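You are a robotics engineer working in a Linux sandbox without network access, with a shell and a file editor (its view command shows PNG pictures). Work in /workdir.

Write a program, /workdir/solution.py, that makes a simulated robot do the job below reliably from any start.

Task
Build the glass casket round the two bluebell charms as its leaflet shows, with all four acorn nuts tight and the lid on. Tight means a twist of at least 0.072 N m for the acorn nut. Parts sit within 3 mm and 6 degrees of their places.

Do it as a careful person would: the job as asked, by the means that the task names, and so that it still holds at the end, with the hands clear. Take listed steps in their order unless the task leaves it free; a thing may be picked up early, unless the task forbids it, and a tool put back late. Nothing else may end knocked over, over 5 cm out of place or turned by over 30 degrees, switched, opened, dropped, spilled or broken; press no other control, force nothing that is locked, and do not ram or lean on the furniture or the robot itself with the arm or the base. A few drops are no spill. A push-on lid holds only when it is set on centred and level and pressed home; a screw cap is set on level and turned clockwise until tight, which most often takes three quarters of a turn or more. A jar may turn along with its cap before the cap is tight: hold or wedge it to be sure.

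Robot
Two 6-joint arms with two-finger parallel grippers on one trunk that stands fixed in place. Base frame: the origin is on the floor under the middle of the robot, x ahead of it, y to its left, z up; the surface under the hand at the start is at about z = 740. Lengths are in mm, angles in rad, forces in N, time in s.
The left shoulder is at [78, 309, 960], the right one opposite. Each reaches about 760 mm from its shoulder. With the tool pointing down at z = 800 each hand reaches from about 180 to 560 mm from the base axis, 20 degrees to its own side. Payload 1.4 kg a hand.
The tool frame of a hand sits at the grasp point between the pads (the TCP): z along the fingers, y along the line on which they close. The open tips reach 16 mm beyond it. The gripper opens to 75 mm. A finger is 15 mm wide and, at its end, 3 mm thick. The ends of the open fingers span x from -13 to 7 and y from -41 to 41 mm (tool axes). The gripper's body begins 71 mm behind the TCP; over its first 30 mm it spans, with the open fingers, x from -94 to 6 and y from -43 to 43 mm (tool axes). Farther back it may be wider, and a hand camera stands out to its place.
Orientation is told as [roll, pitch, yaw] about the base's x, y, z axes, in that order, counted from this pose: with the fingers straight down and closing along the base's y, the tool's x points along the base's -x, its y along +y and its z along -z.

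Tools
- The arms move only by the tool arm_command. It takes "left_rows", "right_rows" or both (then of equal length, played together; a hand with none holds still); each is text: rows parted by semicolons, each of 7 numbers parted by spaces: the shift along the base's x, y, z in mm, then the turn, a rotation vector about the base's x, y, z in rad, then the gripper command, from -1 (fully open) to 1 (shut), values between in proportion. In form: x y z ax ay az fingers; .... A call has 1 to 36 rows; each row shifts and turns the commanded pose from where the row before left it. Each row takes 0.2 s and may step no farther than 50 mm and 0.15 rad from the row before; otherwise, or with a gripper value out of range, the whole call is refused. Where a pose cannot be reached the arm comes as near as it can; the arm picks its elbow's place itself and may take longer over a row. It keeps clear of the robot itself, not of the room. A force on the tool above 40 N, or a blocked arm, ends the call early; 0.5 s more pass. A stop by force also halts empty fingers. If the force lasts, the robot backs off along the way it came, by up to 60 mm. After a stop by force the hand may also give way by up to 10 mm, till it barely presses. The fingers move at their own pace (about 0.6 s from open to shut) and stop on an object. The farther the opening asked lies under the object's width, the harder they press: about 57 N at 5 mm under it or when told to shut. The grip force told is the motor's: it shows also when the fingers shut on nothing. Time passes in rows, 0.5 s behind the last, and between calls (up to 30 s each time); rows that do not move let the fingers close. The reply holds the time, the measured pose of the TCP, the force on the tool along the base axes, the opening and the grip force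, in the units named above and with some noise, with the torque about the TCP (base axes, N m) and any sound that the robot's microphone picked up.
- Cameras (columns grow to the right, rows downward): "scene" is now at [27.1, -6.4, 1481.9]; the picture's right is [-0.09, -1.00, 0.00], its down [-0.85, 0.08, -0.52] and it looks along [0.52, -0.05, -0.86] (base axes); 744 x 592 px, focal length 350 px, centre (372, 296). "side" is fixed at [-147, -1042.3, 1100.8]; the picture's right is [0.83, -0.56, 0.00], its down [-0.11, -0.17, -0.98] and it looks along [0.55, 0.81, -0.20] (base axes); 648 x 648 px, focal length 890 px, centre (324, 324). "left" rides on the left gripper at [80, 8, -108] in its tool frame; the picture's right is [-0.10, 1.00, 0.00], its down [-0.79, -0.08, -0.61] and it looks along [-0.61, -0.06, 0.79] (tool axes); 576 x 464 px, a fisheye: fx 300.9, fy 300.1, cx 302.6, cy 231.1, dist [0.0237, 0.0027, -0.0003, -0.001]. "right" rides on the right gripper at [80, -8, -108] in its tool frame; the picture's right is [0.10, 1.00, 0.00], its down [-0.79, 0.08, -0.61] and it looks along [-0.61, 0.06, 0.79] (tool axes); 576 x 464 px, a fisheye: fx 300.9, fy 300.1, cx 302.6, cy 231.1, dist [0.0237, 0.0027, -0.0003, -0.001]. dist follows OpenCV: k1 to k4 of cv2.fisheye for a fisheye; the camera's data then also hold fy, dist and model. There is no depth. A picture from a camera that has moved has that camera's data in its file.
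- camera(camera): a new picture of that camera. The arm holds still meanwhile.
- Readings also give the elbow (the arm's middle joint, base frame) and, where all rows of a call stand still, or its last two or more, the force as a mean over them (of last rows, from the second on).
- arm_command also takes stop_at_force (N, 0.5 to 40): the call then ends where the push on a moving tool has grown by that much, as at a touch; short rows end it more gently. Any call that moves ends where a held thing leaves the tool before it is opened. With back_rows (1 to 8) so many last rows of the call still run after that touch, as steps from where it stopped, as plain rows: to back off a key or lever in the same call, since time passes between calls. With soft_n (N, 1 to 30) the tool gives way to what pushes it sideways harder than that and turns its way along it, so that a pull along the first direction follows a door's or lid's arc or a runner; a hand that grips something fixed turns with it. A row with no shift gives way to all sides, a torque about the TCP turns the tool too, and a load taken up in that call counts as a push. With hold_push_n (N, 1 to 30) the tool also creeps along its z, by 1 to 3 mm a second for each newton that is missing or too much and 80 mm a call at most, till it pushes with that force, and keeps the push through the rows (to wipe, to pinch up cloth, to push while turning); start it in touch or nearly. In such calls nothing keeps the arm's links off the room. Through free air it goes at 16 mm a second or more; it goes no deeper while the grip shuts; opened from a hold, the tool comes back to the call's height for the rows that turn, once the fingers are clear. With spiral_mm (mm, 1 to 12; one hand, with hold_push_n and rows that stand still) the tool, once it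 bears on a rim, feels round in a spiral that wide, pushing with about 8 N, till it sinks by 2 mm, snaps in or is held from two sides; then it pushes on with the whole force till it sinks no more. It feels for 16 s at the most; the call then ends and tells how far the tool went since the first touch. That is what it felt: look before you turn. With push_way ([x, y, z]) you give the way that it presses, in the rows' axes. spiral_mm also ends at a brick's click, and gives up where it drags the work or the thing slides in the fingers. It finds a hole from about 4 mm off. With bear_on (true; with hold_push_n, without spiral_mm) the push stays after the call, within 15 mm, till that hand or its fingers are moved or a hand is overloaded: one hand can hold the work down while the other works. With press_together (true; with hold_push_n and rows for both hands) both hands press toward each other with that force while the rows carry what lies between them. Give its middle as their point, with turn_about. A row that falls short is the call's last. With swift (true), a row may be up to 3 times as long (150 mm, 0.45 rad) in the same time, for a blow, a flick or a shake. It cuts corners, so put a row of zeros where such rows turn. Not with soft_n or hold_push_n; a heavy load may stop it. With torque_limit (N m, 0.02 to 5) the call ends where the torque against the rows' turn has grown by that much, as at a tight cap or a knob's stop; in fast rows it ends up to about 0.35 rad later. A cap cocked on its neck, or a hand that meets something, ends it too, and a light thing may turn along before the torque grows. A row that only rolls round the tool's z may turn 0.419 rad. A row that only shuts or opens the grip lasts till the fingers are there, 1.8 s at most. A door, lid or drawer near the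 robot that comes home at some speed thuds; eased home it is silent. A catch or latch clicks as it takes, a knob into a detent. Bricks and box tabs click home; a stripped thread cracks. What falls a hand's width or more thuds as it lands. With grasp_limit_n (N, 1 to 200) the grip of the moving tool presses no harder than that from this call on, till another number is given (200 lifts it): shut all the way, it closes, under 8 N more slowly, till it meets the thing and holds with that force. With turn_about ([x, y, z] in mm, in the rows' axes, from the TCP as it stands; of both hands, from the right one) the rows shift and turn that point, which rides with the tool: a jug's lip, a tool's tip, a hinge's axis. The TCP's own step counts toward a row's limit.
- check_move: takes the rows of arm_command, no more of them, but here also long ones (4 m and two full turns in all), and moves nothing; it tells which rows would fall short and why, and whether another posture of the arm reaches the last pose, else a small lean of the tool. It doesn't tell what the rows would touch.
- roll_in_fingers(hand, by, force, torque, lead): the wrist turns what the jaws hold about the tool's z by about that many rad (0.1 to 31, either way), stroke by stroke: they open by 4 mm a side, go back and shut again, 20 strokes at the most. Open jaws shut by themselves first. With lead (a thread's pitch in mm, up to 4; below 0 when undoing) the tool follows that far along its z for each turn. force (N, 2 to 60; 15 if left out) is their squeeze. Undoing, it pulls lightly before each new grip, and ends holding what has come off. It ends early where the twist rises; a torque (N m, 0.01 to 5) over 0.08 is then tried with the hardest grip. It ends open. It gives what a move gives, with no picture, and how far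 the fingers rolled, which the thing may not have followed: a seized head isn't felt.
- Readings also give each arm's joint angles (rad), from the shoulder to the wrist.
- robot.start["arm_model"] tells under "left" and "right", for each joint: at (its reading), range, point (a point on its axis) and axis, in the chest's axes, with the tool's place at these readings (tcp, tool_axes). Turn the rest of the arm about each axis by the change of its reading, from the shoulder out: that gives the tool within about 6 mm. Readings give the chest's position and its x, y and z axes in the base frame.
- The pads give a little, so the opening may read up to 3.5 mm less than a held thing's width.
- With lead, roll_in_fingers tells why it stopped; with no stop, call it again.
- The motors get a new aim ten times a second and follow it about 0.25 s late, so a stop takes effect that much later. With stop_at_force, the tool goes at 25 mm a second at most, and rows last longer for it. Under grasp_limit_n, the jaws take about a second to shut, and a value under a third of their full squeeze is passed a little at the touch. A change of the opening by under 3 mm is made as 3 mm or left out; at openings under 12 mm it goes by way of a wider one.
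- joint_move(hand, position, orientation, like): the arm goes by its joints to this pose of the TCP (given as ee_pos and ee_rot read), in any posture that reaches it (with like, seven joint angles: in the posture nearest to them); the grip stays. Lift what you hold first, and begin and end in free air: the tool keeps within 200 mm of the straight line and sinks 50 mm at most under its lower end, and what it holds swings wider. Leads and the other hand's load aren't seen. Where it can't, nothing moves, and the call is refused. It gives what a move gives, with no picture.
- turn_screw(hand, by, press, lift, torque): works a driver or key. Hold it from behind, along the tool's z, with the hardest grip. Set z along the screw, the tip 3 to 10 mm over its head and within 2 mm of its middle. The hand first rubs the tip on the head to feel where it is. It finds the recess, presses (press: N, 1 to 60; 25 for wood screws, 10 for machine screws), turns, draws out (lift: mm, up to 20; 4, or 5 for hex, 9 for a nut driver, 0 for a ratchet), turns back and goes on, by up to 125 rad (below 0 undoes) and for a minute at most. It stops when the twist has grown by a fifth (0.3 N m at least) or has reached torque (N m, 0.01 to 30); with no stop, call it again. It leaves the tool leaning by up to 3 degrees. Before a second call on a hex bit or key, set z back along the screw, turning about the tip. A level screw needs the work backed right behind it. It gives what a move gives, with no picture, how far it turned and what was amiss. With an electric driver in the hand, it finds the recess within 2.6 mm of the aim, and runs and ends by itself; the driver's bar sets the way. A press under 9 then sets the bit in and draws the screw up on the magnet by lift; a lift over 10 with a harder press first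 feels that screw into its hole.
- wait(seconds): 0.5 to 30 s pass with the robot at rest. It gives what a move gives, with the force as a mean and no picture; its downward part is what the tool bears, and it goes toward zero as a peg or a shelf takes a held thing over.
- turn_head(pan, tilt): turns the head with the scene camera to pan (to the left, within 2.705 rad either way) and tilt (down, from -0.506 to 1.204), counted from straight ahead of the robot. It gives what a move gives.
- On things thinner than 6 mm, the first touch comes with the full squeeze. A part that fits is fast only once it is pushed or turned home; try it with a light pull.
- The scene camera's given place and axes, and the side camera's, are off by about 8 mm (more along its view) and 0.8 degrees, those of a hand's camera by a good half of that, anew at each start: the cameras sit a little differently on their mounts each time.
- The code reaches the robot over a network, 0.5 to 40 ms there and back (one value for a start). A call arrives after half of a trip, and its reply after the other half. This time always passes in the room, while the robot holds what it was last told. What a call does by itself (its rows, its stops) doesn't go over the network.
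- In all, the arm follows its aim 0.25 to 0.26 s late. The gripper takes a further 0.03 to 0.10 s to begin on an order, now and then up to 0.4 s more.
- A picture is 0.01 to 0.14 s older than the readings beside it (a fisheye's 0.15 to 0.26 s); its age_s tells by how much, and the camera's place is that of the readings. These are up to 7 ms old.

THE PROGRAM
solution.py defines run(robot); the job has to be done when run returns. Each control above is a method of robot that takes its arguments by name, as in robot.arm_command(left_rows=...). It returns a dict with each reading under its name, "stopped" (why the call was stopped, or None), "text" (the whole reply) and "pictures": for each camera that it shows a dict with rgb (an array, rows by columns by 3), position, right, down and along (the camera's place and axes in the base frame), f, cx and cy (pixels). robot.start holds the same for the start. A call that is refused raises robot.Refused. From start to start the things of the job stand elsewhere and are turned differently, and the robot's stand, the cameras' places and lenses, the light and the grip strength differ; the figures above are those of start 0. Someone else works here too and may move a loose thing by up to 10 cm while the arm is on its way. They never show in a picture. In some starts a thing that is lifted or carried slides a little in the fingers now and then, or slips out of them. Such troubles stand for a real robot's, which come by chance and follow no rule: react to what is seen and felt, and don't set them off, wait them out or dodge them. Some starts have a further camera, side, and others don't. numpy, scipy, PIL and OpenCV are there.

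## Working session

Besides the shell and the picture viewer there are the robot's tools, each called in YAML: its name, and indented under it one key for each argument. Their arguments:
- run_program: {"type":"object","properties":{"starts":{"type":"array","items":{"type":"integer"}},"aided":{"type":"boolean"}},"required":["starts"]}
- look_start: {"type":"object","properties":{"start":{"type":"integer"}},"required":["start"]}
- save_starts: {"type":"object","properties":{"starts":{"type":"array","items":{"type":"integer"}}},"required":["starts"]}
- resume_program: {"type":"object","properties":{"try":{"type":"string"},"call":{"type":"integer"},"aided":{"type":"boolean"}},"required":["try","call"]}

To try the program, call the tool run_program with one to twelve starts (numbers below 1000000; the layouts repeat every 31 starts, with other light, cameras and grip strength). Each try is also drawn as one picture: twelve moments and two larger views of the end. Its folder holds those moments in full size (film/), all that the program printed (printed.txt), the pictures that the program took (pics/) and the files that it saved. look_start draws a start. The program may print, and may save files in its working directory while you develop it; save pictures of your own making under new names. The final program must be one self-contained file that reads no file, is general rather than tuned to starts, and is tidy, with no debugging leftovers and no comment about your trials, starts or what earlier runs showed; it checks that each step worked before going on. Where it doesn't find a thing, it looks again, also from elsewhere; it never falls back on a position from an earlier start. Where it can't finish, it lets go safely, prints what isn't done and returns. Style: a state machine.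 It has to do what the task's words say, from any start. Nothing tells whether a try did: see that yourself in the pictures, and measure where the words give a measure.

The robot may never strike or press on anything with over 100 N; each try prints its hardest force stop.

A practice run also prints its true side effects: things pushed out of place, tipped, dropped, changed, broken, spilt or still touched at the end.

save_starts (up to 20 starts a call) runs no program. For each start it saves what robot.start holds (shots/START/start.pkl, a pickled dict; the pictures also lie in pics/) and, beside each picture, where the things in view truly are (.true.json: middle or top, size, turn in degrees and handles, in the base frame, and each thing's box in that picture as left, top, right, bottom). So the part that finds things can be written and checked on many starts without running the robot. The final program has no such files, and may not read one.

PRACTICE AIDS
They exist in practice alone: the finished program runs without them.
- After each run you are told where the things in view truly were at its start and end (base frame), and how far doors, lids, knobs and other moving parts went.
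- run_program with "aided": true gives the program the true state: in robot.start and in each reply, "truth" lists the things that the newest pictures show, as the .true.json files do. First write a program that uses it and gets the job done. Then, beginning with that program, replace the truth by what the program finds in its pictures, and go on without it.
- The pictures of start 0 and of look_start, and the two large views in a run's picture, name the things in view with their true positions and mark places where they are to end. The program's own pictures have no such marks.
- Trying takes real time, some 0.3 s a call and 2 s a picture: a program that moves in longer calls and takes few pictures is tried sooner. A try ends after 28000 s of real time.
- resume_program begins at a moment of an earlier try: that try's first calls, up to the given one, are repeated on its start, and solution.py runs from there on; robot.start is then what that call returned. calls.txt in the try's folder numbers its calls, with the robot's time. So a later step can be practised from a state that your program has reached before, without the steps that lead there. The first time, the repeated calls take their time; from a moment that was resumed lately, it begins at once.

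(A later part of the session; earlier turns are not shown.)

```bash
cd /workdir; ls; wc -l src/*.py dev/*.py; ls runs | tail -5; cat src/a_geometry.py src/d_arm.py
```

```text
an4.py
an5.py
build.py
bund.py
cal1.py
cal2.py
cal3.py
cmp.py
crop.py
dev
ed.py
g_base.pkl
g_base.py
g_fing.pkl
g_fing.py
g_rest.py
kin.py
layouts.pkl
layouts.py
lib.py
lst.py
mklay.py
mont.py
pics
runs
shots
show.py
solution.py
src
start0
sv.py
t.py
t2.py
t3.py
zoff.py
   171 src/a_geometry.py
   305 src/b_vision.py
   180 src/c_shapes.py
   278 src/d_arm.py
   246 src/e_scene.py
   176 src/f_chart.py
    63 src/f_sight.py
   103 src/f_small.py
   193 src/g_handling.py
   189 src/g_survey.py
   245 src/h_worker.py
   169 src/i_reach.py
    79 dev/base0.py
    88 dev/dbg.py
    19 dev/e1.py
    47 dev/e2.py
    37 dev/e3.py
    13 dev/e4.py
    32 dev/e5.py
    17 dev/e6.py
   118 dev/fit0.py
    44 dev/vis0.py
    33 dev/x1.py
    15 dev/x10.py
    23 dev/x11.py
    27 dev/x12.py
    23 dev/x13.py
     7 dev/x14.py
    24 dev/x2.py
    28 dev/x3.py
    27 dev/x4.py
     8 dev/x5.py
    13 dev/x6.py
    23 dev/x7.py
    20 dev/x8.py
    26 dev/x9.py
  3109 total
030_start48
030_start50
030_start53
030_start56
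030_start57
"""Builds the glass casket: cushion, charms, panes, rim, acorn nuts, lid.

Lengths are in mm, angles in rad. A pose is a 4 x 4 matrix in the base frame.
"""
import copy
import itertools

import cv2
import numpy as np

TABLE = 740.0
DEG = np.pi / 180
DOWN = np.diag([-1.0, 1.0, -1.0])
UP = np.array([0.0, 0.0, 1.0])
norm = np.linalg.norm


class Trouble(Exception):
    """A step did not work out; the state machine decides what to try next."""


# ---------------------------------------------------------------- poses

def rot(v):
    return cv2.Rodrigues(np.array(v, float))[0]


def log(R):
    return cv2.Rodrigues(np.array(R, float))[0].ravel()


def rx(a):
    c, s = np.cos(a), np.sin(a)
    return np.array([[1, 0, 0], [0, c, -s], [0, s, c]])


def ry(a):
    c, s = np.cos(a), np.sin(a)
    return np.array([[c, 0, s], [0, 1, 0], [-s, 0, c]])


def rz(a):
    c, s = np.cos(a), np.sin(a)
    return np.array([[c, -s, 0], [s, c, 0], [0, 0, 1]])


def pose(R=None, p=(0, 0, 0)):
    T = np.eye(4)
    T[:3, 3] = p
    if R is not None:
        T[:3, :3] = R
    return T


def inv(T):
    return pose(T[:3, :3].T, -T[:3, :3].T @ T[:3, 3])


def apply(T, P):
    return np.asarray(P, float) @ T[:3, :3].T + T[:3, 3]


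def shift(x=0.0, y=0.0, z=0.0):
    return pose(None, (x, y, z))


def flat(x, y, z, yaw):
    return pose(rz(yaw), (x, y, z))


def twist(v):
    return pose(rot(v[3:]), v[:3])


def between(A, B):
    """Shift and turn, along the base's axes, that bring pose A to pose B."""
    return np.r_[B[:3, 3] - A[:3, 3], log(B[:3, :3] @ A[:3, :3].T)]


def moved(T, step):
    return pose(rot(step[3:]) @ T[:3, :3], T[:3, 3] + step[:3])


def heading(T):
    return np.arctan2(T[1, 0] - T[0, 1], T[0, 0] + T[1, 1])


def slant(T):
    return np.arccos(np.clip(T[2, 2], -1, 1))


def wrap(a, period=2 * np.pi):
    return (a + period / 2) % period - period / 2


def unit(v):
    return np.asarray(v, float) / (norm(v) + 1e-12)


def levelled(T):
    return flat(*T[:3, 3], heading(T))


def rigid_match(before, after):
    """The shift and turn on the table that best brings points to their new places."""
    a, b = ((points - points.mean(0)) @ (1, 1j, 0) for points in (before, after))
    turn = np.angle((b * a.conj()).sum())
    return flat(*(after.mean(0) - rz(turn) @ before.mean(0))[:2], 0, turn)


def hand_pose(p, yaw, tilt=0.0, lean=0.0):
    """Tool pose; tilt swings the fingers away from the camera, lean to the side."""
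    return pose(rz(yaw) @ ry(-tilt) @ rx(lean) @ DOWN, p)


# ---------------------------------------------------------------- arm kinematics

JOINT_LOW = np.array([-2.583, -1.535, 0.035, -1.535, 0.035, -2.059])
JOINT_HIGH = np.array([3.019, 2.059, 3.054, 1.535, 3.106, 2.059])
UPPER_ARM, FOREARM, WRIST = 264.0, np.array([245.0, 0, 60]), 74.0
WRIST_TO_TCP = np.array([-44.0, 0, -166.3])
LINK_MASS = np.array([0, 1.3, 1.0, 0.45, 0.35, 0.6])


def shoulder(side):
    return np.array([60.0, 300.0 * side, 960.0])


def chain(side, q):
    """The tool pose, and a point on and the direction of each joint's axis."""
    points, axes = np.zeros((6, 3)), np.zeros((6, 3))
    R, points[0], axes[0] = rz(-side * q[0]), shoulder(side), -side * UP
    points[1], axes[1:4] = points[0] + 20 * R[:, 0], R[:, 1]
    R = R @ ry(q[1])
    points[2] = points[1] + UPPER_ARM * R[:, 2]
    R = R @ ry(q[2] - np.pi / 2)
    points[3] = points[2] + R @ FOREARM
    R = R @ ry(q[3] - np.pi / 2)
    points[4:], axes[4] = points[3] - WRIST * R[:, 2], side * R[:, 0]
    R = R @ rx(side * (q[4] - np.pi / 2)) @ rz(side * q[5])
    axes[5] = side * R[:, 2]
    return pose(R @ DOWN, points[5] + R @ WRIST_TO_TCP), points, axes


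def forward(side, q):
    return chain(side, q)[0]


def inverse(side, T):
    """Joint angles for a tool pose, and the reach that the arm has to spare there."""
    w = apply(T, WRIST_TO_TCP) - shoulder(side)
    azimuth = np.arctan2(w[1], w[0])
    M = rz(-azimuth) @ T[:3, :3] @ DOWN
    pitch, roll = np.arctan2(M[0, 2], M[2, 2]), np.arcsin(np.clip(-M[1, 2], -1, 1))
    N = (ry(pitch) @ rx(roll)).T @ M
    x, z = np.hypot(w[0], w[1]) - 20 + WRIST * np.sin(pitch), w[2] + WRIST * np.cos(pitch)
    a, b, d = UPPER_ARM, norm(FOREARM), np.hypot(x, z)
    bend = np.arccos(np.clip((d * d - a * a - b * b) / (2 * a * b), -1, 1))
    lift = np.arctan2(x, z) - np.arctan2(b * np.sin(bend), a + b * np.cos(bend))
    elbow = bend + np.arctan2(FOREARM[2], FOREARM[0])
    return np.array([-side * azimuth, lift, elbow, pitch - lift - elbow + np.pi,
                     side * roll + np.pi / 2, side * np.arctan2(N[1, 0], N[0, 0])]), a + b - d


def gravity_torques(side, q):
    T, points, axes = chain(side, q)
    centres = (points + np.vstack([points[1:], apply(T, (-35, 0, -90))])) / 2
    centres[5] = apply(T, (-35, 0, -90))
    mass = np.cumsum(LINK_MASS[::-1])[::-1, None]
    moment = np.cumsum((centres * LINK_MASS[:, None])[::-1], 0)[::-1] - mass * points
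    return 9.8e-3 * (moment[:, 0] * axes[:, 1] - moment[:, 1] * axes[:, 0])


# ---------------------------------------------------------------- one arm

# Joint zeros, give under gravity, play (shoulder turn, two wrist joints), and the tool's seat.
ERROR_SPREAD = np.r_[np.r_[[2.5] * 6, 0.15, 0.15, 0.6, 0.6, 0.1, 0.1, 0.1] * DEG, [0.8] * 3, [0.25 * DEG] * 3]
ERROR_GUESS = np.r_[np.r_[[0] * 6, 0.08, 0.08, 0.1, 0.1, -0.15, 0, 0] * DEG, [0] * 6]
PLAY = 0.15 * DEG


def error_basis(side, q, slack):
    """Matrix that turns the error parameters into link angles minus motor angles."""
    torque = gravity_torques(side, q)
    basis = np.c_[np.eye(6), np.diag(torque - (0, 10, 4.8, 0, 0, 0))[:, 1:5], np.zeros((6, 3))]
    basis[0, 10] = slack
    basis[3, 11], basis[4, 12] = np.tanh(torque[3:5] / 0.04)
    return basis


class Arm:
    """Moves a hand to true poses. `aim` is the commanded pose in the motors' own reckoning."""

    def __init__(self, rig, name):
        self.rig, self.name, self.side = rig, name, 1 if name == "left" else -1
        self.errors = ERROR_GUESS.copy()
        self.mount = nominal_mount(self.side)
        self.q, self.slack, self.grip = None, 0.0, -1.0
        self.note(rig.robot.start)
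        self.aim, self.aim_known = self.reading, False

    def note(self, reply):
        roll, pitch, yaw = reply[self.name + "_ee_rot"]
        self.reading = pose(rz(yaw) @ ry(pitch) @ rx(roll) @ DOWN, reply[self.name + "_ee_pos"])
        q = inverse(self.side, self.reading)[0]
        if self.q is not None:
            self.slack = np.clip(self.slack + (q[0] - self.q[0]) / PLAY, -1, 1)
        self.q, self.gap = q, reply[self.name + "_finger_gap"]
        self.force = np.array(reply[self.name + "_force"])

    def links(self, q, slack=0.0):
        return q + error_basis(self.side, q, slack) @ self.errors[:-6]

    def true(self, q, slack=0.0):
        return forward(self.side, self.links(q, slack)) @ twist(self.errors[-6:])

    @property
    def pose(self):
        return self.true(self.q, self.slack)

    def motors(self, T):
        links = inverse(self.side, T @ inv(twist(self.errors[-6:])))[0]
        q = links - self.errors[:6]
        return q + links - self.links(q)

    def spare(self, T):
        """Reach to spare at a pose, in mm; it is negative, too, near the end of a joint's range."""
        links, reach = inverse(self.side, T)
        q = links - self.errors[:6]
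        room = min((q - JOINT_LOW).min(), (JOINT_HIGH - q).min()) - 0.06
        extension = norm(FOREARM) * np.cos(q[2] - np.arctan2(FOREARM[2], FOREARM[0]))
        motor_reach = UPPER_ARM + norm(FOREARM) - np.sqrt(UPPER_ARM ** 2 + FOREARM @ FOREARM + 2 * UPPER_ARM * extension)
        return min(reach, motor_reach, 1000 * room)

    def azimuth(self, p):
        d = np.asarray(p)[:2] - shoulder(self.side)[:2]
        return np.arctan2(d[1], d[0])

    def distance(self, p):
        return norm(np.asarray(p)[:2] - shoulder(self.side)[:2])

    def rows(self, aims, hold):
        rows = []
        for aim in aims:
            rows.append(" ".join("%.5f" % v for v in (*between(self.aim, aim), self.grip)))
            self.aim = aim
        return rows + ["0 0 0 0 0 0 %.5f" % self.grip] * hold

    def send(self, aims, hold=2, **options):
        """Plays a row for each aim. Returns why the robot stopped early, or None."""
        rows = self.rows(aims, hold)
        for i in range(0, len(rows), 36):
            reply = self.rig.call("arm_command", **{self.name + "_rows": ";".join(rows[i:i + 36])}, **options)
            if reply["stopped"]:
                break
        if reply["stopped"] or set(options) & {"hold_push_n", "soft_n"}:
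            self.lose_aim()
            self.aim = shift(z=-options.get("hold_push_n", -4) - 4) @ self.aim
        return reply["stopped"]

    def lose_aim(self):
        self.aim, self.aim_known = self.reading, False

    def regain_aim(self):
        """In free air, sets the commanded pose to a known one."""
        if self.aim_known:
            return
        R = self.reading[:3, :3] @ DOWN
        angles = [np.arctan2(R[2, 1], R[2, 2]), -np.arcsin(R[2, 0]), np.arctan2(R[1, 0], R[0, 0])]
        aim = self.reading
        try:
            self.rig.call("joint_move", hand=self.name, position=aim[:3, 3].tolist(),
                          orientation=[float(a) for a in angles], like=np.insert(self.q, 2, 0).tolist())
            self.aim, self.aim_known = aim, True
        except self.rig.robot.Refused:
            self.lose_aim()

    def swing(self, goals, pace=36.0, hold=2):
        """Goes through the poses by the joints."""
        aims, q0 = [], inverse(self.side, self.aim)[0]
        for goal in goals:
            q1 = self.motors(goal)
            way = [forward(self.side, q0 + (q1 - q0) * u) for u in np.linspace(0, 1, 7)]
            steps = np.array([between(a, b) for a, b in zip(way, way[1:])]) * 6
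            length = max(norm(steps[:, :3], axis=1).max(), norm(steps[:, 3:], axis=1).max() * 290)
            aims += [forward(self.side, q0 + (q1 - q0) * u) for u in eased(length, pace)]
            q0 = q1
        stopped = self.send(aims, hold)
        lag = between(self.aim, self.reading)
        if norm(lag[:3]) > 11 or norm(lag[3:]) > 2.5 * DEG:
            self.lose_aim()
        return stopped

    def glide(self, goal, pace=12.0, hold=2, start=None, **options):
        """Moves the aim along a straight line by as much as lies between `start` (the hand) and the goal."""
        start = self.pose if start is None else start
        step = between(start, goal)
        first, aims = forward(self.side, self.motors(start)), []
        for u in eased(max(norm(step[:3]), norm(step[3:]) * 200), pace):
            there = forward(self.side, self.motors(moved(start, step * u)))
            aims.append(pose(there[:3, :3] @ first[:3, :3].T @ self.aim[:3, :3],
                             self.aim[:3, 3] + there[:3, 3] - first[:3, 3]))
        return self.send(aims, hold, **options)

    def nudge(self, move, **options):
        return self.glide(shift(*move) @ self.pose, **options)

    def rise(self, height, pace=10.0):
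        """Lifts the hand straight up, as far as the arm reaches."""
        goal = self.within_reach(shift(z=height) @ self.pose)
        for _ in range(3):
            if goal[2, 3] - self.pose[2, 3] < 3:
                break
            self.glide(shift(z=max(self.reading[2, 3] - self.aim[2, 3], -5) + 5) @ goal, pace, hold=1)

    def settle(self, goal, within=(1.0, 1.0, 2.0), turn=0.6 * DEG, tries=6, axes=np.eye(3)):
        """Corrects the hand's place until it is within the bounds along the given axes."""
        for _ in range(tries):
            now = self.pose
            miss = (goal[:3, 3] - now[:3, 3]) @ axes
            if (abs(miss) < within).all() and norm(log(goal[:3, :3] @ now[:3, :3].T)) < turn:
                return True
            miss *= abs(miss) > 0.5 * np.array(within)
            if self.glide(pose(goal[:3, :3], now[:3, 3] + axes @ miss), hold=1):
                break
        return False

    def open_to(self, gap):
        self.grip = float(np.clip(1 - gap / 37.5, -1, 1))
        self.send([], hold=2)

    def shut(self, force):
        if self.aim_known and self.reading[2, 3] > self.aim[2, 3] + 1:
            self.send([shift(z=self.reading[2, 3] - self.aim[2, 3]) @ self.aim], hold=0)
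        self.grip = 1.0
        self.send([], hold=2, grasp_limit_n=force)
        return self.gap

    def look(self):
        view = View(self.rig.robot.camera(camera=self.name)["pictures"][self.name])
        view.arm, view.q, view.slack, view.gap = self, self.q, self.slack, self.gap
        view.pose = self.pose @ self.mount
        if self.held is not None:
            self.held.put(self.pose @ self.hold)
        for solid in gripper_solids(self.gap):
            view.hide(apply(inv(self.mount), solid))
        if self.gap > 70:
            self.open_view = copy.copy(view)
        return view

    def find_mount(self, views):
        """Finds the camera's true seat from the open fingers in its pictures."""
        shape, nominal = open_gripper_shape(self.side), nominal_mount(self.side)
        spread, bare = (6, 6, 6, 0.01, 0.01, 0.01), [View(view.picture) for view in views]
        for view in bare:
            view.pose = nominal
        guesses = [shift(*nominal[:3, 2] * z) for z in range(-15, 16, 3)]
        seat = best(refine([view], shape, guess, spread, prior=np.eye(4))
                    for view in bare[:3] for guess in slide(view, shape, guesses, 20)[:3])
        seat = refine(bare, shape, seat.pose, spread, 3, np.eye(4))
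        self.mount = inv(seat.pose) @ nominal
        return seat.score


def eased(length, pace):
    """Fractions of a way, in steps no longer than `pace`, with a gentle start and end."""
    count = int(np.ceil(length / pace + 1e-9))
    if count < 3:
        return np.arange(1, count + 1) / count
    steps = np.r_[0.4, np.ones(count), 0.6, 0.25]
    return np.cumsum(steps) / steps.sum()


# ---------------------------------------------------------------- both arms and their calibration

class Rig:
    """The robot. Sightings of parts that rest on the table tell how far its arms are from their readings."""

    def __init__(self, robot):
        self.robot, self.scene = robot, Scene()
        self.arms = [Hand(self, "left"), Hand(self, "right")]
        self.left, self.right = self.arms
        self.anchors, self.levels, self.sightings = [], [], []
        self.covariance = np.diag(np.tile(ERROR_SPREAD, 2) ** 2)

    def call(self, control, **arguments):
        self.reply = getattr(self.robot, control)(**arguments)
        for arm in self.arms:
            arm.note(self.reply)
        return self.reply

    def other(self, arm):
        return self.arms[arm is self.left]

    def _misfit(self, arm, q, slack, seen, anchor):
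        """Where a part was seen relative to its anchor, and how that changes with the parameters."""
        n = len(ERROR_SPREAD)
        basis = error_basis(arm.side, q, slack)
        end, points, axes = chain(arm.side, q + basis @ arm.errors[:-6])
        tool = end @ twist(arm.errors[-6:])
        T, W = tool @ arm.mount @ seen, flat(*self.anchors[anchor])
        p, R = T[:3, 3], tool[:3, :3]
        J, i, k = np.zeros((6, 2 * n + 4 * len(self.anchors))), n * self.arms.index(arm), 2 * n + 4 * anchor
        J[:, i:i + n - 6] = np.c_[np.cross(axes, p - points), axes].T @ basis
        J[:3, i + n - 6:i + n - 3] = J[3:, i + n - 3:i + n] = R
        J[:3, i + n - 3:i + n] = np.cross(R.T, p - tool[:3, 3]).T
        J[0, k] = J[1, k + 1] = J[2, k + 2] = J[5, k + 3] = -1
        return between(W, T), J

    def learn(self, view, fit, level, anchor=None):
        """Takes in a sighting of a part lying at that level. Returns its anchor: a new one if it has moved."""
        noise = np.linalg.inv(fit.information + np.diag([0.1] * 3 + [1e3] * 3))
        noise = 3 * noise + np.diag([0.45] * 3 + [0.07 * DEG] * 3) ** 2
        sighting = (view.arm, view.q, view.slack, inv(view.pose) @ fit.pose)
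        if anchor is not None:
            miss, J = self._misfit(*sighting, anchor)
            if miss @ np.linalg.solve(J @ self.covariance @ J.T + noise, miss) > 90:
                anchor = None
        if anchor is None:
            anchor = len(self.anchors)
            self.anchors.append(np.array([*fit.pose[:2, 3], level, heading(fit.pose)]))
            self.levels.append(level)
        self.sightings.append((*sighting, anchor, np.linalg.inv(noise)))
        self._solve()
        view.pose = view.arm.true(view.q, view.slack) @ view.arm.mount
        fit.pose = view.pose @ sighting[3]
        return anchor

    def _solve(self):
        n = len(ERROR_SPREAD)
        prior = np.r_[np.tile(ERROR_SPREAD, 2), np.tile([300, 300, 0.5, 3], len(self.anchors))] ** -2.0
        for _ in range(12):
            H, g = np.diag(prior), np.zeros(len(prior))
            g[:2 * n] = prior[:2 * n] * np.concatenate([arm.errors - ERROR_GUESS for arm in self.arms])
            g[2 * n + 2::4] = prior[2 * n + 2::4] * (np.array(self.anchors)[:, 2] - self.levels)
            for *sighting, weight in self.sightings:
                miss, J = self._misfit(*sighting)
                used = np.flatnonzero(J.any(0))
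                JW = J[:, used].T @ weight / np.sqrt(1 + miss @ weight @ miss / 12)
                H[np.ix_(used, used)] += JW @ J[:, used]
                g[used] += JW @ miss
            self.covariance = np.linalg.inv(H)
            step = -self.covariance @ g
            for arm, change in zip(self.arms, step[:2 * n].reshape(2, n)):
                arm.errors += change
            for anchor, change in zip(self.anchors, step[2 * n:].reshape(-1, 4)):
                anchor += change
            if -step @ g < 0.3:
                break
```

```bash
cd /workdir; cat src/e_scene.py src/g_handling.py
```

```text
# ---------------------------------------------------------------- what is on the table

def centred(x, y, low, high):
    return (-x, -y, low), (x, y, high)


def patch(x, y, z, pitch=12.0):
    return [(a, b, z) for a in np.linspace(-x, x, int(2 * x / pitch) + 2) for b in np.linspace(-y, y, int(2 * y / pitch) + 2)]


def frame(x, y, z, pitch=10.0):
    return [p for p in patch(x, y, z, pitch) if abs(p[0]) == x or abs(p[1]) == y]


def pane_shape(half):
    shape = Shape()
    add_pane(shape, half)
    return shape


SHAPES = {"base": base_shape(), "rim": rim_shape(), "lid": lid_shape(), "cushion": cushion_shape(),
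          "disc": disc_shape(), "bail": add_bail(Shape()), "charm": add_bail(disc_shape()),
          "nut": Convex(turned(NUT_PROFILE)), "rack": rack_shape((0, 0, 0, 0)),
          "nut board": Convex(np.array(frame(135, 35, 0) + frame(135, 35, BOARD))),
          "long pane": pane_shape(54), "short pane": pane_shape(34)}
SOLIDS = {
    "base": [centred(65, 45, 0, FLOOR)] + [((x - 6, y - 6, 0), (x + 6, y + 6, POST_TOP)) for x, y in STUDS]
    + [((x - 2, y - 2, 0), (x + 2, y + 2, STUD_TOP)) for x, y in STUDS],
    "rim": [((-64, y - 6.5, 0), (64, y + 6.5, RIM_THICK)) for y in (-37.5, 37.5)]
    + [((x - 6.5, -44, 0), (x + 6.5, 44, RIM_THICK)) for x in (-57.5, 57.5)],
    "lid": [centred(56, 36, 0, 10), centred(7, 7, 0, 26)],
    "cushion": [centred(49, 29, 0, 12)],
    "charm": [centred(16.5, 7, 0, 8), centred(7, 16.5, 0, 8), centred(13, 13, 0, 11), ((0, -5, 2), (35, 5, 7))],
    "nut": [centred(6, 6, 0, 14), centred(3, 3, 0, 18)],
    "rack": [centred(65, 95, 0, BOARD)] + [((-29, y - 8, 0), (29, y + 8, 20)) for y in (-72, -24, 24, 72)],
    "long pane": [centred(54, 1.5, 0, PANE_HEIGHT)],
    "short pane": [centred(34, 1.5, 0, PANE_HEIGHT)],
    "rim board": [centred(70, 50, 0, BOARD)] + [((x - 4, -46, 0), (x + 4, 46, RIM_REST)) for x in (-36, 36)],
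    "nut board": [centred(135, 35, 0, BOARD)],
    "bead board": [centred(85, 75, 0, BOARD), centred(62, 62, 0, 30), ((-70, -330, 0), (70, -110, 70)), ((-90, -520, 0), (90, -330, 140))],
    "leaflet": [((z * LEAFLET_LEAN - 3, -214, 0), (200, 214, z + 20)) for z in range(0, 260, 20)],
    "wall": [((15, -900, 0), (300, 900, 900))],
    "slab": [((-200, -445, 810), (155, 445, 890))],
}


class Thing:
    def __init__(self, kind, T):
        self.anchor, self.parts = None, {}
        self.become(kind, T)

    def become(self, kind, T):
        self.kind, self.pose, self.solids, self.studied = kind, T, np.array(SOLIDS[kind], float), False

    @property
    def shape(self):
        if not self.parts:
            return SHAPES[self.kind]
        shape = Shape().join(SHAPES[self.kind], np.eye(4))
        for part, seat in self.parts.items():
            shape.join(part.shape, seat, edges=part.kind == "rim" or self.kind == "rack")
        return shape

    def put(self, T):
        """Sets the pose of the thing and of the parts that it carries."""
        self.pose = T
        for part, seat in self.parts.items():
            part.pose = T @ seat

    @property
    def middle(self):
        return apply(self.pose, self.solids[0].mean(0))

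    def corners(self):
        return apply(self.pose, box_corners(self.solids[:, 0].min(0), self.solids[:, 1].max(0)))

    def bodies(self):
        return [apply(self.pose, box_corners(low, high)) for low, high in self.solids]

    @property
    def place(self):
        return self.pose[:3, 3]

    def distance(self, points):
        """How far each point is outside the thing."""
        local = apply(inv(self.pose), points)[:, None]
        outside = np.maximum(self.solids[:, 0] - local, local - self.solids[:, 1])
        return (norm(np.maximum(outside, 0), axis=2) + np.minimum(outside.max(2), 0)).min(1)

    def skin(self, pitch=9.0):
        """Points all over the thing's boxes, in its own frame."""
        grids = [itertools.product(*(np.linspace(a, b, int((b - a) / pitch) + 2) for a, b in zip(low, high)))
                 for low, high in self.solids]
        return np.array([point for grid in grids for point in grid])


class Scene:
    def __init__(self):
        self.things, self.outline = [], None

    def add(self, kind, T):
        self.things.append(Thing(kind, T))
        return self.things[-1]

    def all(self, *kinds):
        return [thing for thing in self.things if thing.kind in kinds]

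    def one(self, kind):
        return self.all(kind)[0]

    def inside(self, points):
        """How far points are from the table's edge, inward."""
        return np.array([cv2.pointPolygonTest(self.outline, (float(p[0]), float(p[1])), True) for p in points])

    def free_around(self, points, ignore=()):
        """For points on the table, the distance to the nearest thing or edge."""
        points = np.c_[points[:, :2], np.full(len(points), TABLE + 4)]
        return np.min([self.inside(points)] + [thing.distance(points) for thing in self.things if thing not in ignore], axis=0)

    def clearance(self, points, ignore=(), table=True):
        """The least distance of the points from the things and the table."""
        least = min(points[:, 2].min() - TABLE, 40) if table else 40
        for thing in self.things:
            if thing in ignore:
                continue
            corners = thing.corners()
            near = points[((points > corners.min(0) - least) & (points < corners.max(0) + least)).all(1)]
            if len(near):
                least = min(least, thing.distance(near).min())
            if least <= 0:
                break
        return least


# ---------------------------------------------------------------- moving among the things

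SPARE = 18.0


class Hand(Arm):
    """An arm that knows the scene and what it holds."""

    def __init__(self, rig, name):
        super().__init__(rig, name)
        self.scene, self.held, self.hold = rig.scene, None, None

    def points(self, gap=None):
        points = hand_points(self.gap if gap is None else gap)
        return points if self.held is None else np.vstack([points, apply(self.hold, self.held.skin())])

    def room(self, T, gap=None, ignore=(), table=True):
        return self.scene.clearance(placed(self.side, T, self.points(gap)), (*ignore, self.held), table)

    def way_room(self, poses):
        """The least clearance on the way that `swing` takes through the poses."""
        points, least = self.points(), 40
        joints = [inverse(self.side, T)[0] for T in poses]
        for q0, q1 in zip(joints, joints[1:]):
            for u in np.linspace(0, 1, int(abs(q1 - q0).max() / 0.04) + 3):
                T = forward(self.side, q0 + (q1 - q0) * u)
                least = min(least, self.scene.clearance(placed(self.side, T, points), [self.held]))
                if least < 0:
                    return least
        return least

    def within_reach(self, T):
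        """The pose, drawn toward the shoulder as far as it has to be."""
        inward = -np.r_[unit(T[:2, 3] - shoulder(self.side)[:2]), 0]
        for _ in range(30):
            q, spare = inverse(self.side, T)
            if spare > SPARE and q[3] < JOINT_HIGH[3] - 0.08:
                break
            T = shift(*4 * inward) @ T
        return T

    def raised(self, T, level, inward):
        rise = max(level - apply(T, self.points())[:, 2].min(), 0)
        back = unit(shoulder(self.side)[:2] - T[:2, 3]) * np.clip(self.distance(T[:3, 3]) - 280, 0, inward)
        return self.within_reach(shift(*back, rise) @ T) if rise or inward else T

    def travel(self, goal):
        """Goes to a pose, over the things where the direct way is not clear."""
        other = self.rig.other(self)
        if not other.parked and not other.busy:
            other.park()
        self.parked = False
        self._route(goal)

    def way_to(self, goal):
        start = self.pose
        if norm(between(start, goal)[:3]) < 60 and self.way_room([start, goal]) >= min(20, self.room(start), self.room(goal)) - 1.5:
            return [goal]
        ways = []
        for level, inward in [(level, 0) for level in range(750, 961, 30)] + [(870, 80), (930, 80), (900, 160)]:
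            aloft = [self.raised(T, level, inward) for T in (start, goal)]
            lack = max(20 - self.way_room(aloft), *(min(20, self.room(T)) - 1.5 - self.way_room([T, high])
                                                    for T, high in zip((start, goal), aloft)))
            ways.append((lack, aloft + [goal]))
            if lack <= 0:
                break
        return min(ways[::-1], key=lambda way: way[0])[1]

    def _route(self, goal):
        way = self.way_to(goal)
        if not self.aim_known and self.room(self.pose) < 12 and len(way) > 1:
            self.glide(way[0], pace=20, hold=0)
        if self.room(self.pose) >= 12:
            self.regain_aim()
        stopped = self.swing([T for T in way if T is goal or norm(between(self.pose, T)) > 3], pace=36 if self.held is None else 24)
        if self.held is not None:
            self.held.put(self.pose @ self.hold)
        if stopped:
            raise Trouble("the %s arm was stopped: %s" % (self.name, stopped))

    def park(self):
        self._route(hand_pose((200, 500 * self.side, 1000), 0.95 * self.side))
        self.parked = True

    parked = busy = False

    def viewpoint(self, target, turn=0.0, tilt=0.0, lean=0.0, distance=90.0, aside=(15, 0)):
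        """A clear pose within reach, near the one asked for, from which the camera sees the target."""
        for more_tilt, more_distance in sorted(itertools.product(np.arange(0, 0.9, 0.1), range(0, 160, 15)),
                                               key=lambda more: more[0] * 150 + more[1]):
            for less_turn in (1, 0.7, 0.4, 0):
                T = hand_pose((0, 0, 0), self.azimuth(target) + turn * less_turn, tilt + more_tilt, lean)
                T[:3, 3] = target - T[:3, :3] @ (*aside, distance + more_distance)
                if self.spare(T) > SPARE and self.distance(T[:3, 3]) > 170 and self.room(T) > 20:
                    return T
        raise Trouble("the %s hand finds no place to look from" % self.name)

    def overlook(self, target, turn):
        """A clear pose from which the camera looks down on a small thing, steeply and from near by. With its cost."""
        choices = []
        for pitch, roll, ahead, distance in itertools.product(
                np.arange(-0.3, 1.1, 0.1), np.sign(turn) * np.arange(0.4, 2, 0.3), (-30, 0, 40, 80), (55, 75, 100, 140, 190)):
            R = rz(self.azimuth(target)) @ ry(-pitch) @ rz(roll) @ DOWN
            T = pose(R, target - R @ (ahead, 0, distance))
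            line = target - apply(T, self.mount[:3, 3])
            slope = np.arccos(-unit(line)[2])
            cost = norm(line) + 150 * abs(slope - 0.45) + 20 * abs(roll - turn) + 30 * abs(pitch) + 0.2 * abs(ahead)
            choices.append((cost + 100 * (ahead < 0 and distance < 140), T))
        return next(((cost, T) for cost, T in sorted(choices, key=lambda choice: choice[0])
                     if self.spare(T) > SPARE and self.distance(T[:3, 3]) > 150 and self.room(T, 75) > 20), (np.inf, None))


# ---------------------------------------------------------------- ways to hold the parts

TIP_CORNERS = np.array([(6.7, 0, 16.8), (-4.2, 0, 16.2)])
TILTS = np.arange(-20, 46, 5) * DEG
QUARTERS = np.arange(4) * np.pi / 2
HALVES = QUARTERS[::2]


class Grip:
    """The tool's pose on a thing, with the width between the pads and the opening to come in with."""

    def __init__(self, point, yaw, tilt, depth, floor, width, opening, force, cost=0.0, lean=0.0):
        T = hand_pose((0, 0, 0), yaw, tilt, lean)
        T[:3, 3] = point - T[:3, :3] @ (1, 0, 16.5 - depth)
        T[2, 3] += max(floor - apply(T, TIP_CORNERS)[:, 2].min(), 0)
        self.pose, self.tilt, self.width, self.opening, self.force, self.cost = T, tilt, width, opening, force, cost


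def grips(thing):
    if thing.kind == "base":
        return [Grip((x, y, 47), yaw, tilt, 12, 0, 12, 34, 60, abs(tilt) * 10)
                for x, y in STUDS for yaw in QUARTERS for tilt in TILTS]
    if thing.kind == "cushion":
        return [Grip((0, 0, 8), yaw, tilt, 3, 5.5, 58, 75, 14, abs(tilt - 0.1) * 10) for yaw in HALVES for tilt in TILTS]
    if thing.kind == "charm":
        return [Grip((0, 0, 5.5), yaw + turn, tilt, 2, 3.3, 34, 46, 25, abs(tilt) * 10 + abs(turn) * 2)
                for yaw in HALVES for turn in np.arange(-45, 46, 15) * DEG for tilt in TILTS]
    if thing.kind == "lid":
        return [Grip((0, 0, 21), yaw, tilt, 7, 12, 14, 34, 40, abs(tilt) * 10)
                for yaw in np.arange(12) * np.pi / 6 for tilt in TILTS]
    if thing.kind == "rim":
        bars = [(x, y, 0) for x in (-15, 0, 15) for y in (37.5, -37.5)]
        bars += [(x, y, np.pi / 2) for x in (57.5, -57.5) for y in (-15, 0, 15)]
        floor = -4 if thing.place[2] > TABLE + 8 else 0.6
        return [Grip((x, y, 2), along + yaw, tilt, 5, floor, 13, 24, 60, abs(tilt) * 8 + np.hypot(x, y) / 15 - 2.5)
                for x, y, along in bars for yaw in HALVES for tilt in TILTS]
    if thing.kind == "nut":
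        return upright_nut_grips(TILTS) if slant(thing.pose) < 0.5 else lying_nut_grips()
    return [Grip((0, 0, PANE_HEIGHT - 7), yaw, tilt, 8, 0, 3, 20, 50, abs(tilt) * 10) for yaw in HALVES for tilt in TILTS]


def rail_grips(lean=0.0):
    """Grips on the rack's rails. One that leans must be light, or it would tip the rack."""
    return [Grip((0, (k - 1.5) * PANE_PITCH, 15), yaw, tilt, 4, 10, 15.8, 30, 8 if lean else 40, abs(tilt) * 10, lean)
            for k in range(4) for yaw in HALVES for tilt in TILTS]


def rake_grips():
    """Grips near the end of one of the rim's bars, with the fingers pointing along it."""
    ends = [(-39.5 * s, y, (1 - s) * np.pi / 2) for s in (1, -1) for y in (37.5, -37.5)]
    ends += [(x, -19 * s, s * np.pi / 2) for s in (1, -1) for x in (57.5, -57.5)]
    return [Grip((x, y, 2.7), yaw, tilt, 0, -1.5, 13, 24, 60) for x, y, yaw in ends for tilt in np.arange(35, 56, 4) * DEG]


def upright_nut_grips(tilts):
    return [Grip((0, 0, 5), yaw, tilt, 3.2, 1.8, 12.8, 26, 30, abs(tilt) * 10)
            for yaw in np.arange(24) * np.pi / 12 for tilt in tilts]


def lying_nut_grips():
    """Grips across a lying nut. `pointing` tells how far the fingers lean toward its flat end."""
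    choices = []
    for yaw, skew, tilt in itertools.product(HALVES, np.arange(-80, 81, 20) * DEG, np.arange(-35, 46, 5) * DEG):
        width = 12.8 * np.cos(skew) + 16 * abs(np.sin(skew))
        grip = Grip((0, 0, 6.4), yaw + skew, tilt, 5.6, 0.8, 12.8, width + 14, 30, abs(tilt) * 4 + abs(skew) * 15)
        grip.skew, grip.pointing = skew, -tilt * np.cos(yaw)
        if abs(skew) < 0.01:
            grip.pose[0, 3] -= apply(grip.pose, TIP_CORNERS)[:, 0].min() + NUT_MIDDLE - 0.6 if grip.pointing > 0.2 else 2
        grip.pose = inv(lying((0, 0), 0, 0)) @ grip.pose
        choices.append(grip)
    return choices


class Plan:
    def __init__(self, arm, grip, target, cost):
        self.arm, self.grip, self.target, self.cost = arm, grip, target, cost


def reach_cost(arm, T):
    spare = arm.spare(T)
    return np.inf if spare < 8 or arm.distance(T[:3, 3]) < 130 else max(45 - spare, 0) ** 2 / 150


def room_cost(arm, T, gap, thing, ignore=()):
    """How tight it is for the hand to come down to a pose."""
    points = placed(arm.side, T, hand_points(gap))
    ignore = [thing, *thing.parts, *ignore]
    room = min(arm.scene.clearance(points + (0, 0, z), ignore, table=False) for z in (0, 12, 30))
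    room = min(room, apply(T, BULK_POINTS)[:, 2].min() - TABLE - 5)
    return np.inf if room < 0.5 else max(7 - room, 0) ** 2 / 4


def pick_cost(rig, thing, ignore=(), choices=None):
    """How hard it is to pick a thing up, at best."""
    picks = [(grip.cost + reach_cost(arm, thing.pose @ grip.pose), arm, grip) for arm in rig.arms for grip in choices or grips(thing)]
    least = np.inf
    for cost, arm, grip in sorted(picks, key=lambda pick: pick[0]):
        if cost < least:
            least = min(least, cost + room_cost(arm, thing.pose @ grip.pose, grip.opening, thing, ignore))
    return least


def plan(rig, thing, targets, choices=None, arms=None):
    """The best arm and grip to bring a thing to one of the targets (pose, cost), or None."""
    chosen, least, picks = None, np.inf, []
    for arm, grip in itertools.product(arms or rig.arms, grips(thing) if choices is None else choices):
        picks.append((grip.cost + reach_cost(arm, thing.pose @ grip.pose), arm, grip))
    for cost, arm, grip in sorted(picks, key=lambda pick: pick[0]):
        if cost >= least:
            break
        cost += room_cost(arm, thing.pose @ grip.pose, grip.opening, thing)
        if cost >= least:
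            continue
        ends = [(cost + extra + reach_cost(arm, target @ grip.pose), target)
                for target, extra in (targets(grip) if callable(targets) else targets) if cost + extra < least]
        for total, target in sorted(ends, key=lambda end: end[0])[:60]:
            if total >= least:
                break
            total += room_cost(arm, target @ grip.pose, grip.width + 6, thing)
            if total < least:
                chosen, least = Plan(arm, grip, target, total), total
    return chosen


def endings(rig, thing, targets, choices, count=30):
    """The best ways to hold a thing at the targets: (cost, arm, grip)."""
    ways = sorted(((grip.cost + extra + reach_cost(arm, target @ grip.pose), arm, grip, target)
                   for arm, grip, (target, extra) in itertools.product(rig.arms, choices, targets)), key=lambda way: way[0])
    found = []
    for cost, arm, grip, target in ways:
        if cost == np.inf or len(found) == count:
            break
        cost += room_cost(arm, target @ grip.pose, grip.width + 6, thing)
        if cost < np.inf:
            found.append((cost, arm, grip))
    return found


def onward_cost(ways, T):
    return min((cost + reach_cost(arm, T @ grip.pose) for cost, arm, grip in ways), default=np.inf)


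# ---------------------------------------------------------------- picking up and setting down

def above(arm, T, height):
    return arm.within_reach(shift(z=height) @ T)


def grasp(arm, thing, grip, within=(1.5, 1.5, 1.0)):
    """Comes down on a thing from just above, and shuts the hand on it."""
    goal = thing.pose @ grip.pose
    if arm.glide(shift(z=3) @ goal, hold=1):
        raise Trouble("the hand met something over the " + thing.kind)
    arm.settle(goal, within, 1.0 * DEG, 5)
    gap = arm.shut(grip.force)
    if not grip.width - 5 < gap < grip.opening - 6:
        release(arm, grip.opening)
        raise Trouble("the fingers missed the " + thing.kind)
    hold = inv(arm.pose) @ thing.pose
    hold[1, 3] -= apply(hold, grip.pose[:3, 3])[1]
    arm.held, arm.hold, arm.width, thing.anchor = thing, hold, gap, None


def release(arm, opening, rise=45):
    if arm.held is not None:
        arm.held.put(arm.pose @ arm.hold)
    arm.held = None
    arm.open_to(opening)
    arm.rise(rise, 15)


def press_down(arm, goal, press=3.0, beyond=8.0, follow=True):
    """Lowers the hand until it bears on something or is beyond the goal. Tells how far above the goal it ends."""
    if arm.pose[2, 3] - goal[2, 3] > 9:
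        arm.glide(shift(z=4) @ goal, pace=6, hold=1)
    for _ in range(12):
        before, lag = arm.pose, arm.reading[2, 3] - arm.aim[2, 3]
        move = (goal[:3, 3] - before[:3, 3]) * (follow and lag < 4)
        arm.nudge((*np.clip(move[:2], -0.7, 0.7), -2.5), hold=1)
        bears = arm.reading[2, 3] - arm.aim[2, 3] > 4.5 + press and before[2, 3] - arm.pose[2, 3] < 0.8
        if bears or arm.pose[2, 3] < goal[2, 3] - beyond:
            break
    return arm.pose[2, 3] - goal[2, 3]


def wiggle(arm, radius):
    """Works the hand round in a small spiral and back to its middle, keeping its push."""
    u = np.arange(1, 25) / 24
    size, angle = radius * np.minimum(np.sqrt(u / 0.7), (1 - u) / 0.3), 8 * np.pi * u
    arm.send([moved(arm.aim, np.array([r * np.cos(a), r * np.sin(a), 0, 0, 0, r / 300 * np.sin(2.3 * a)]))
              for r, a in zip(size, angle)], hold=1)
```

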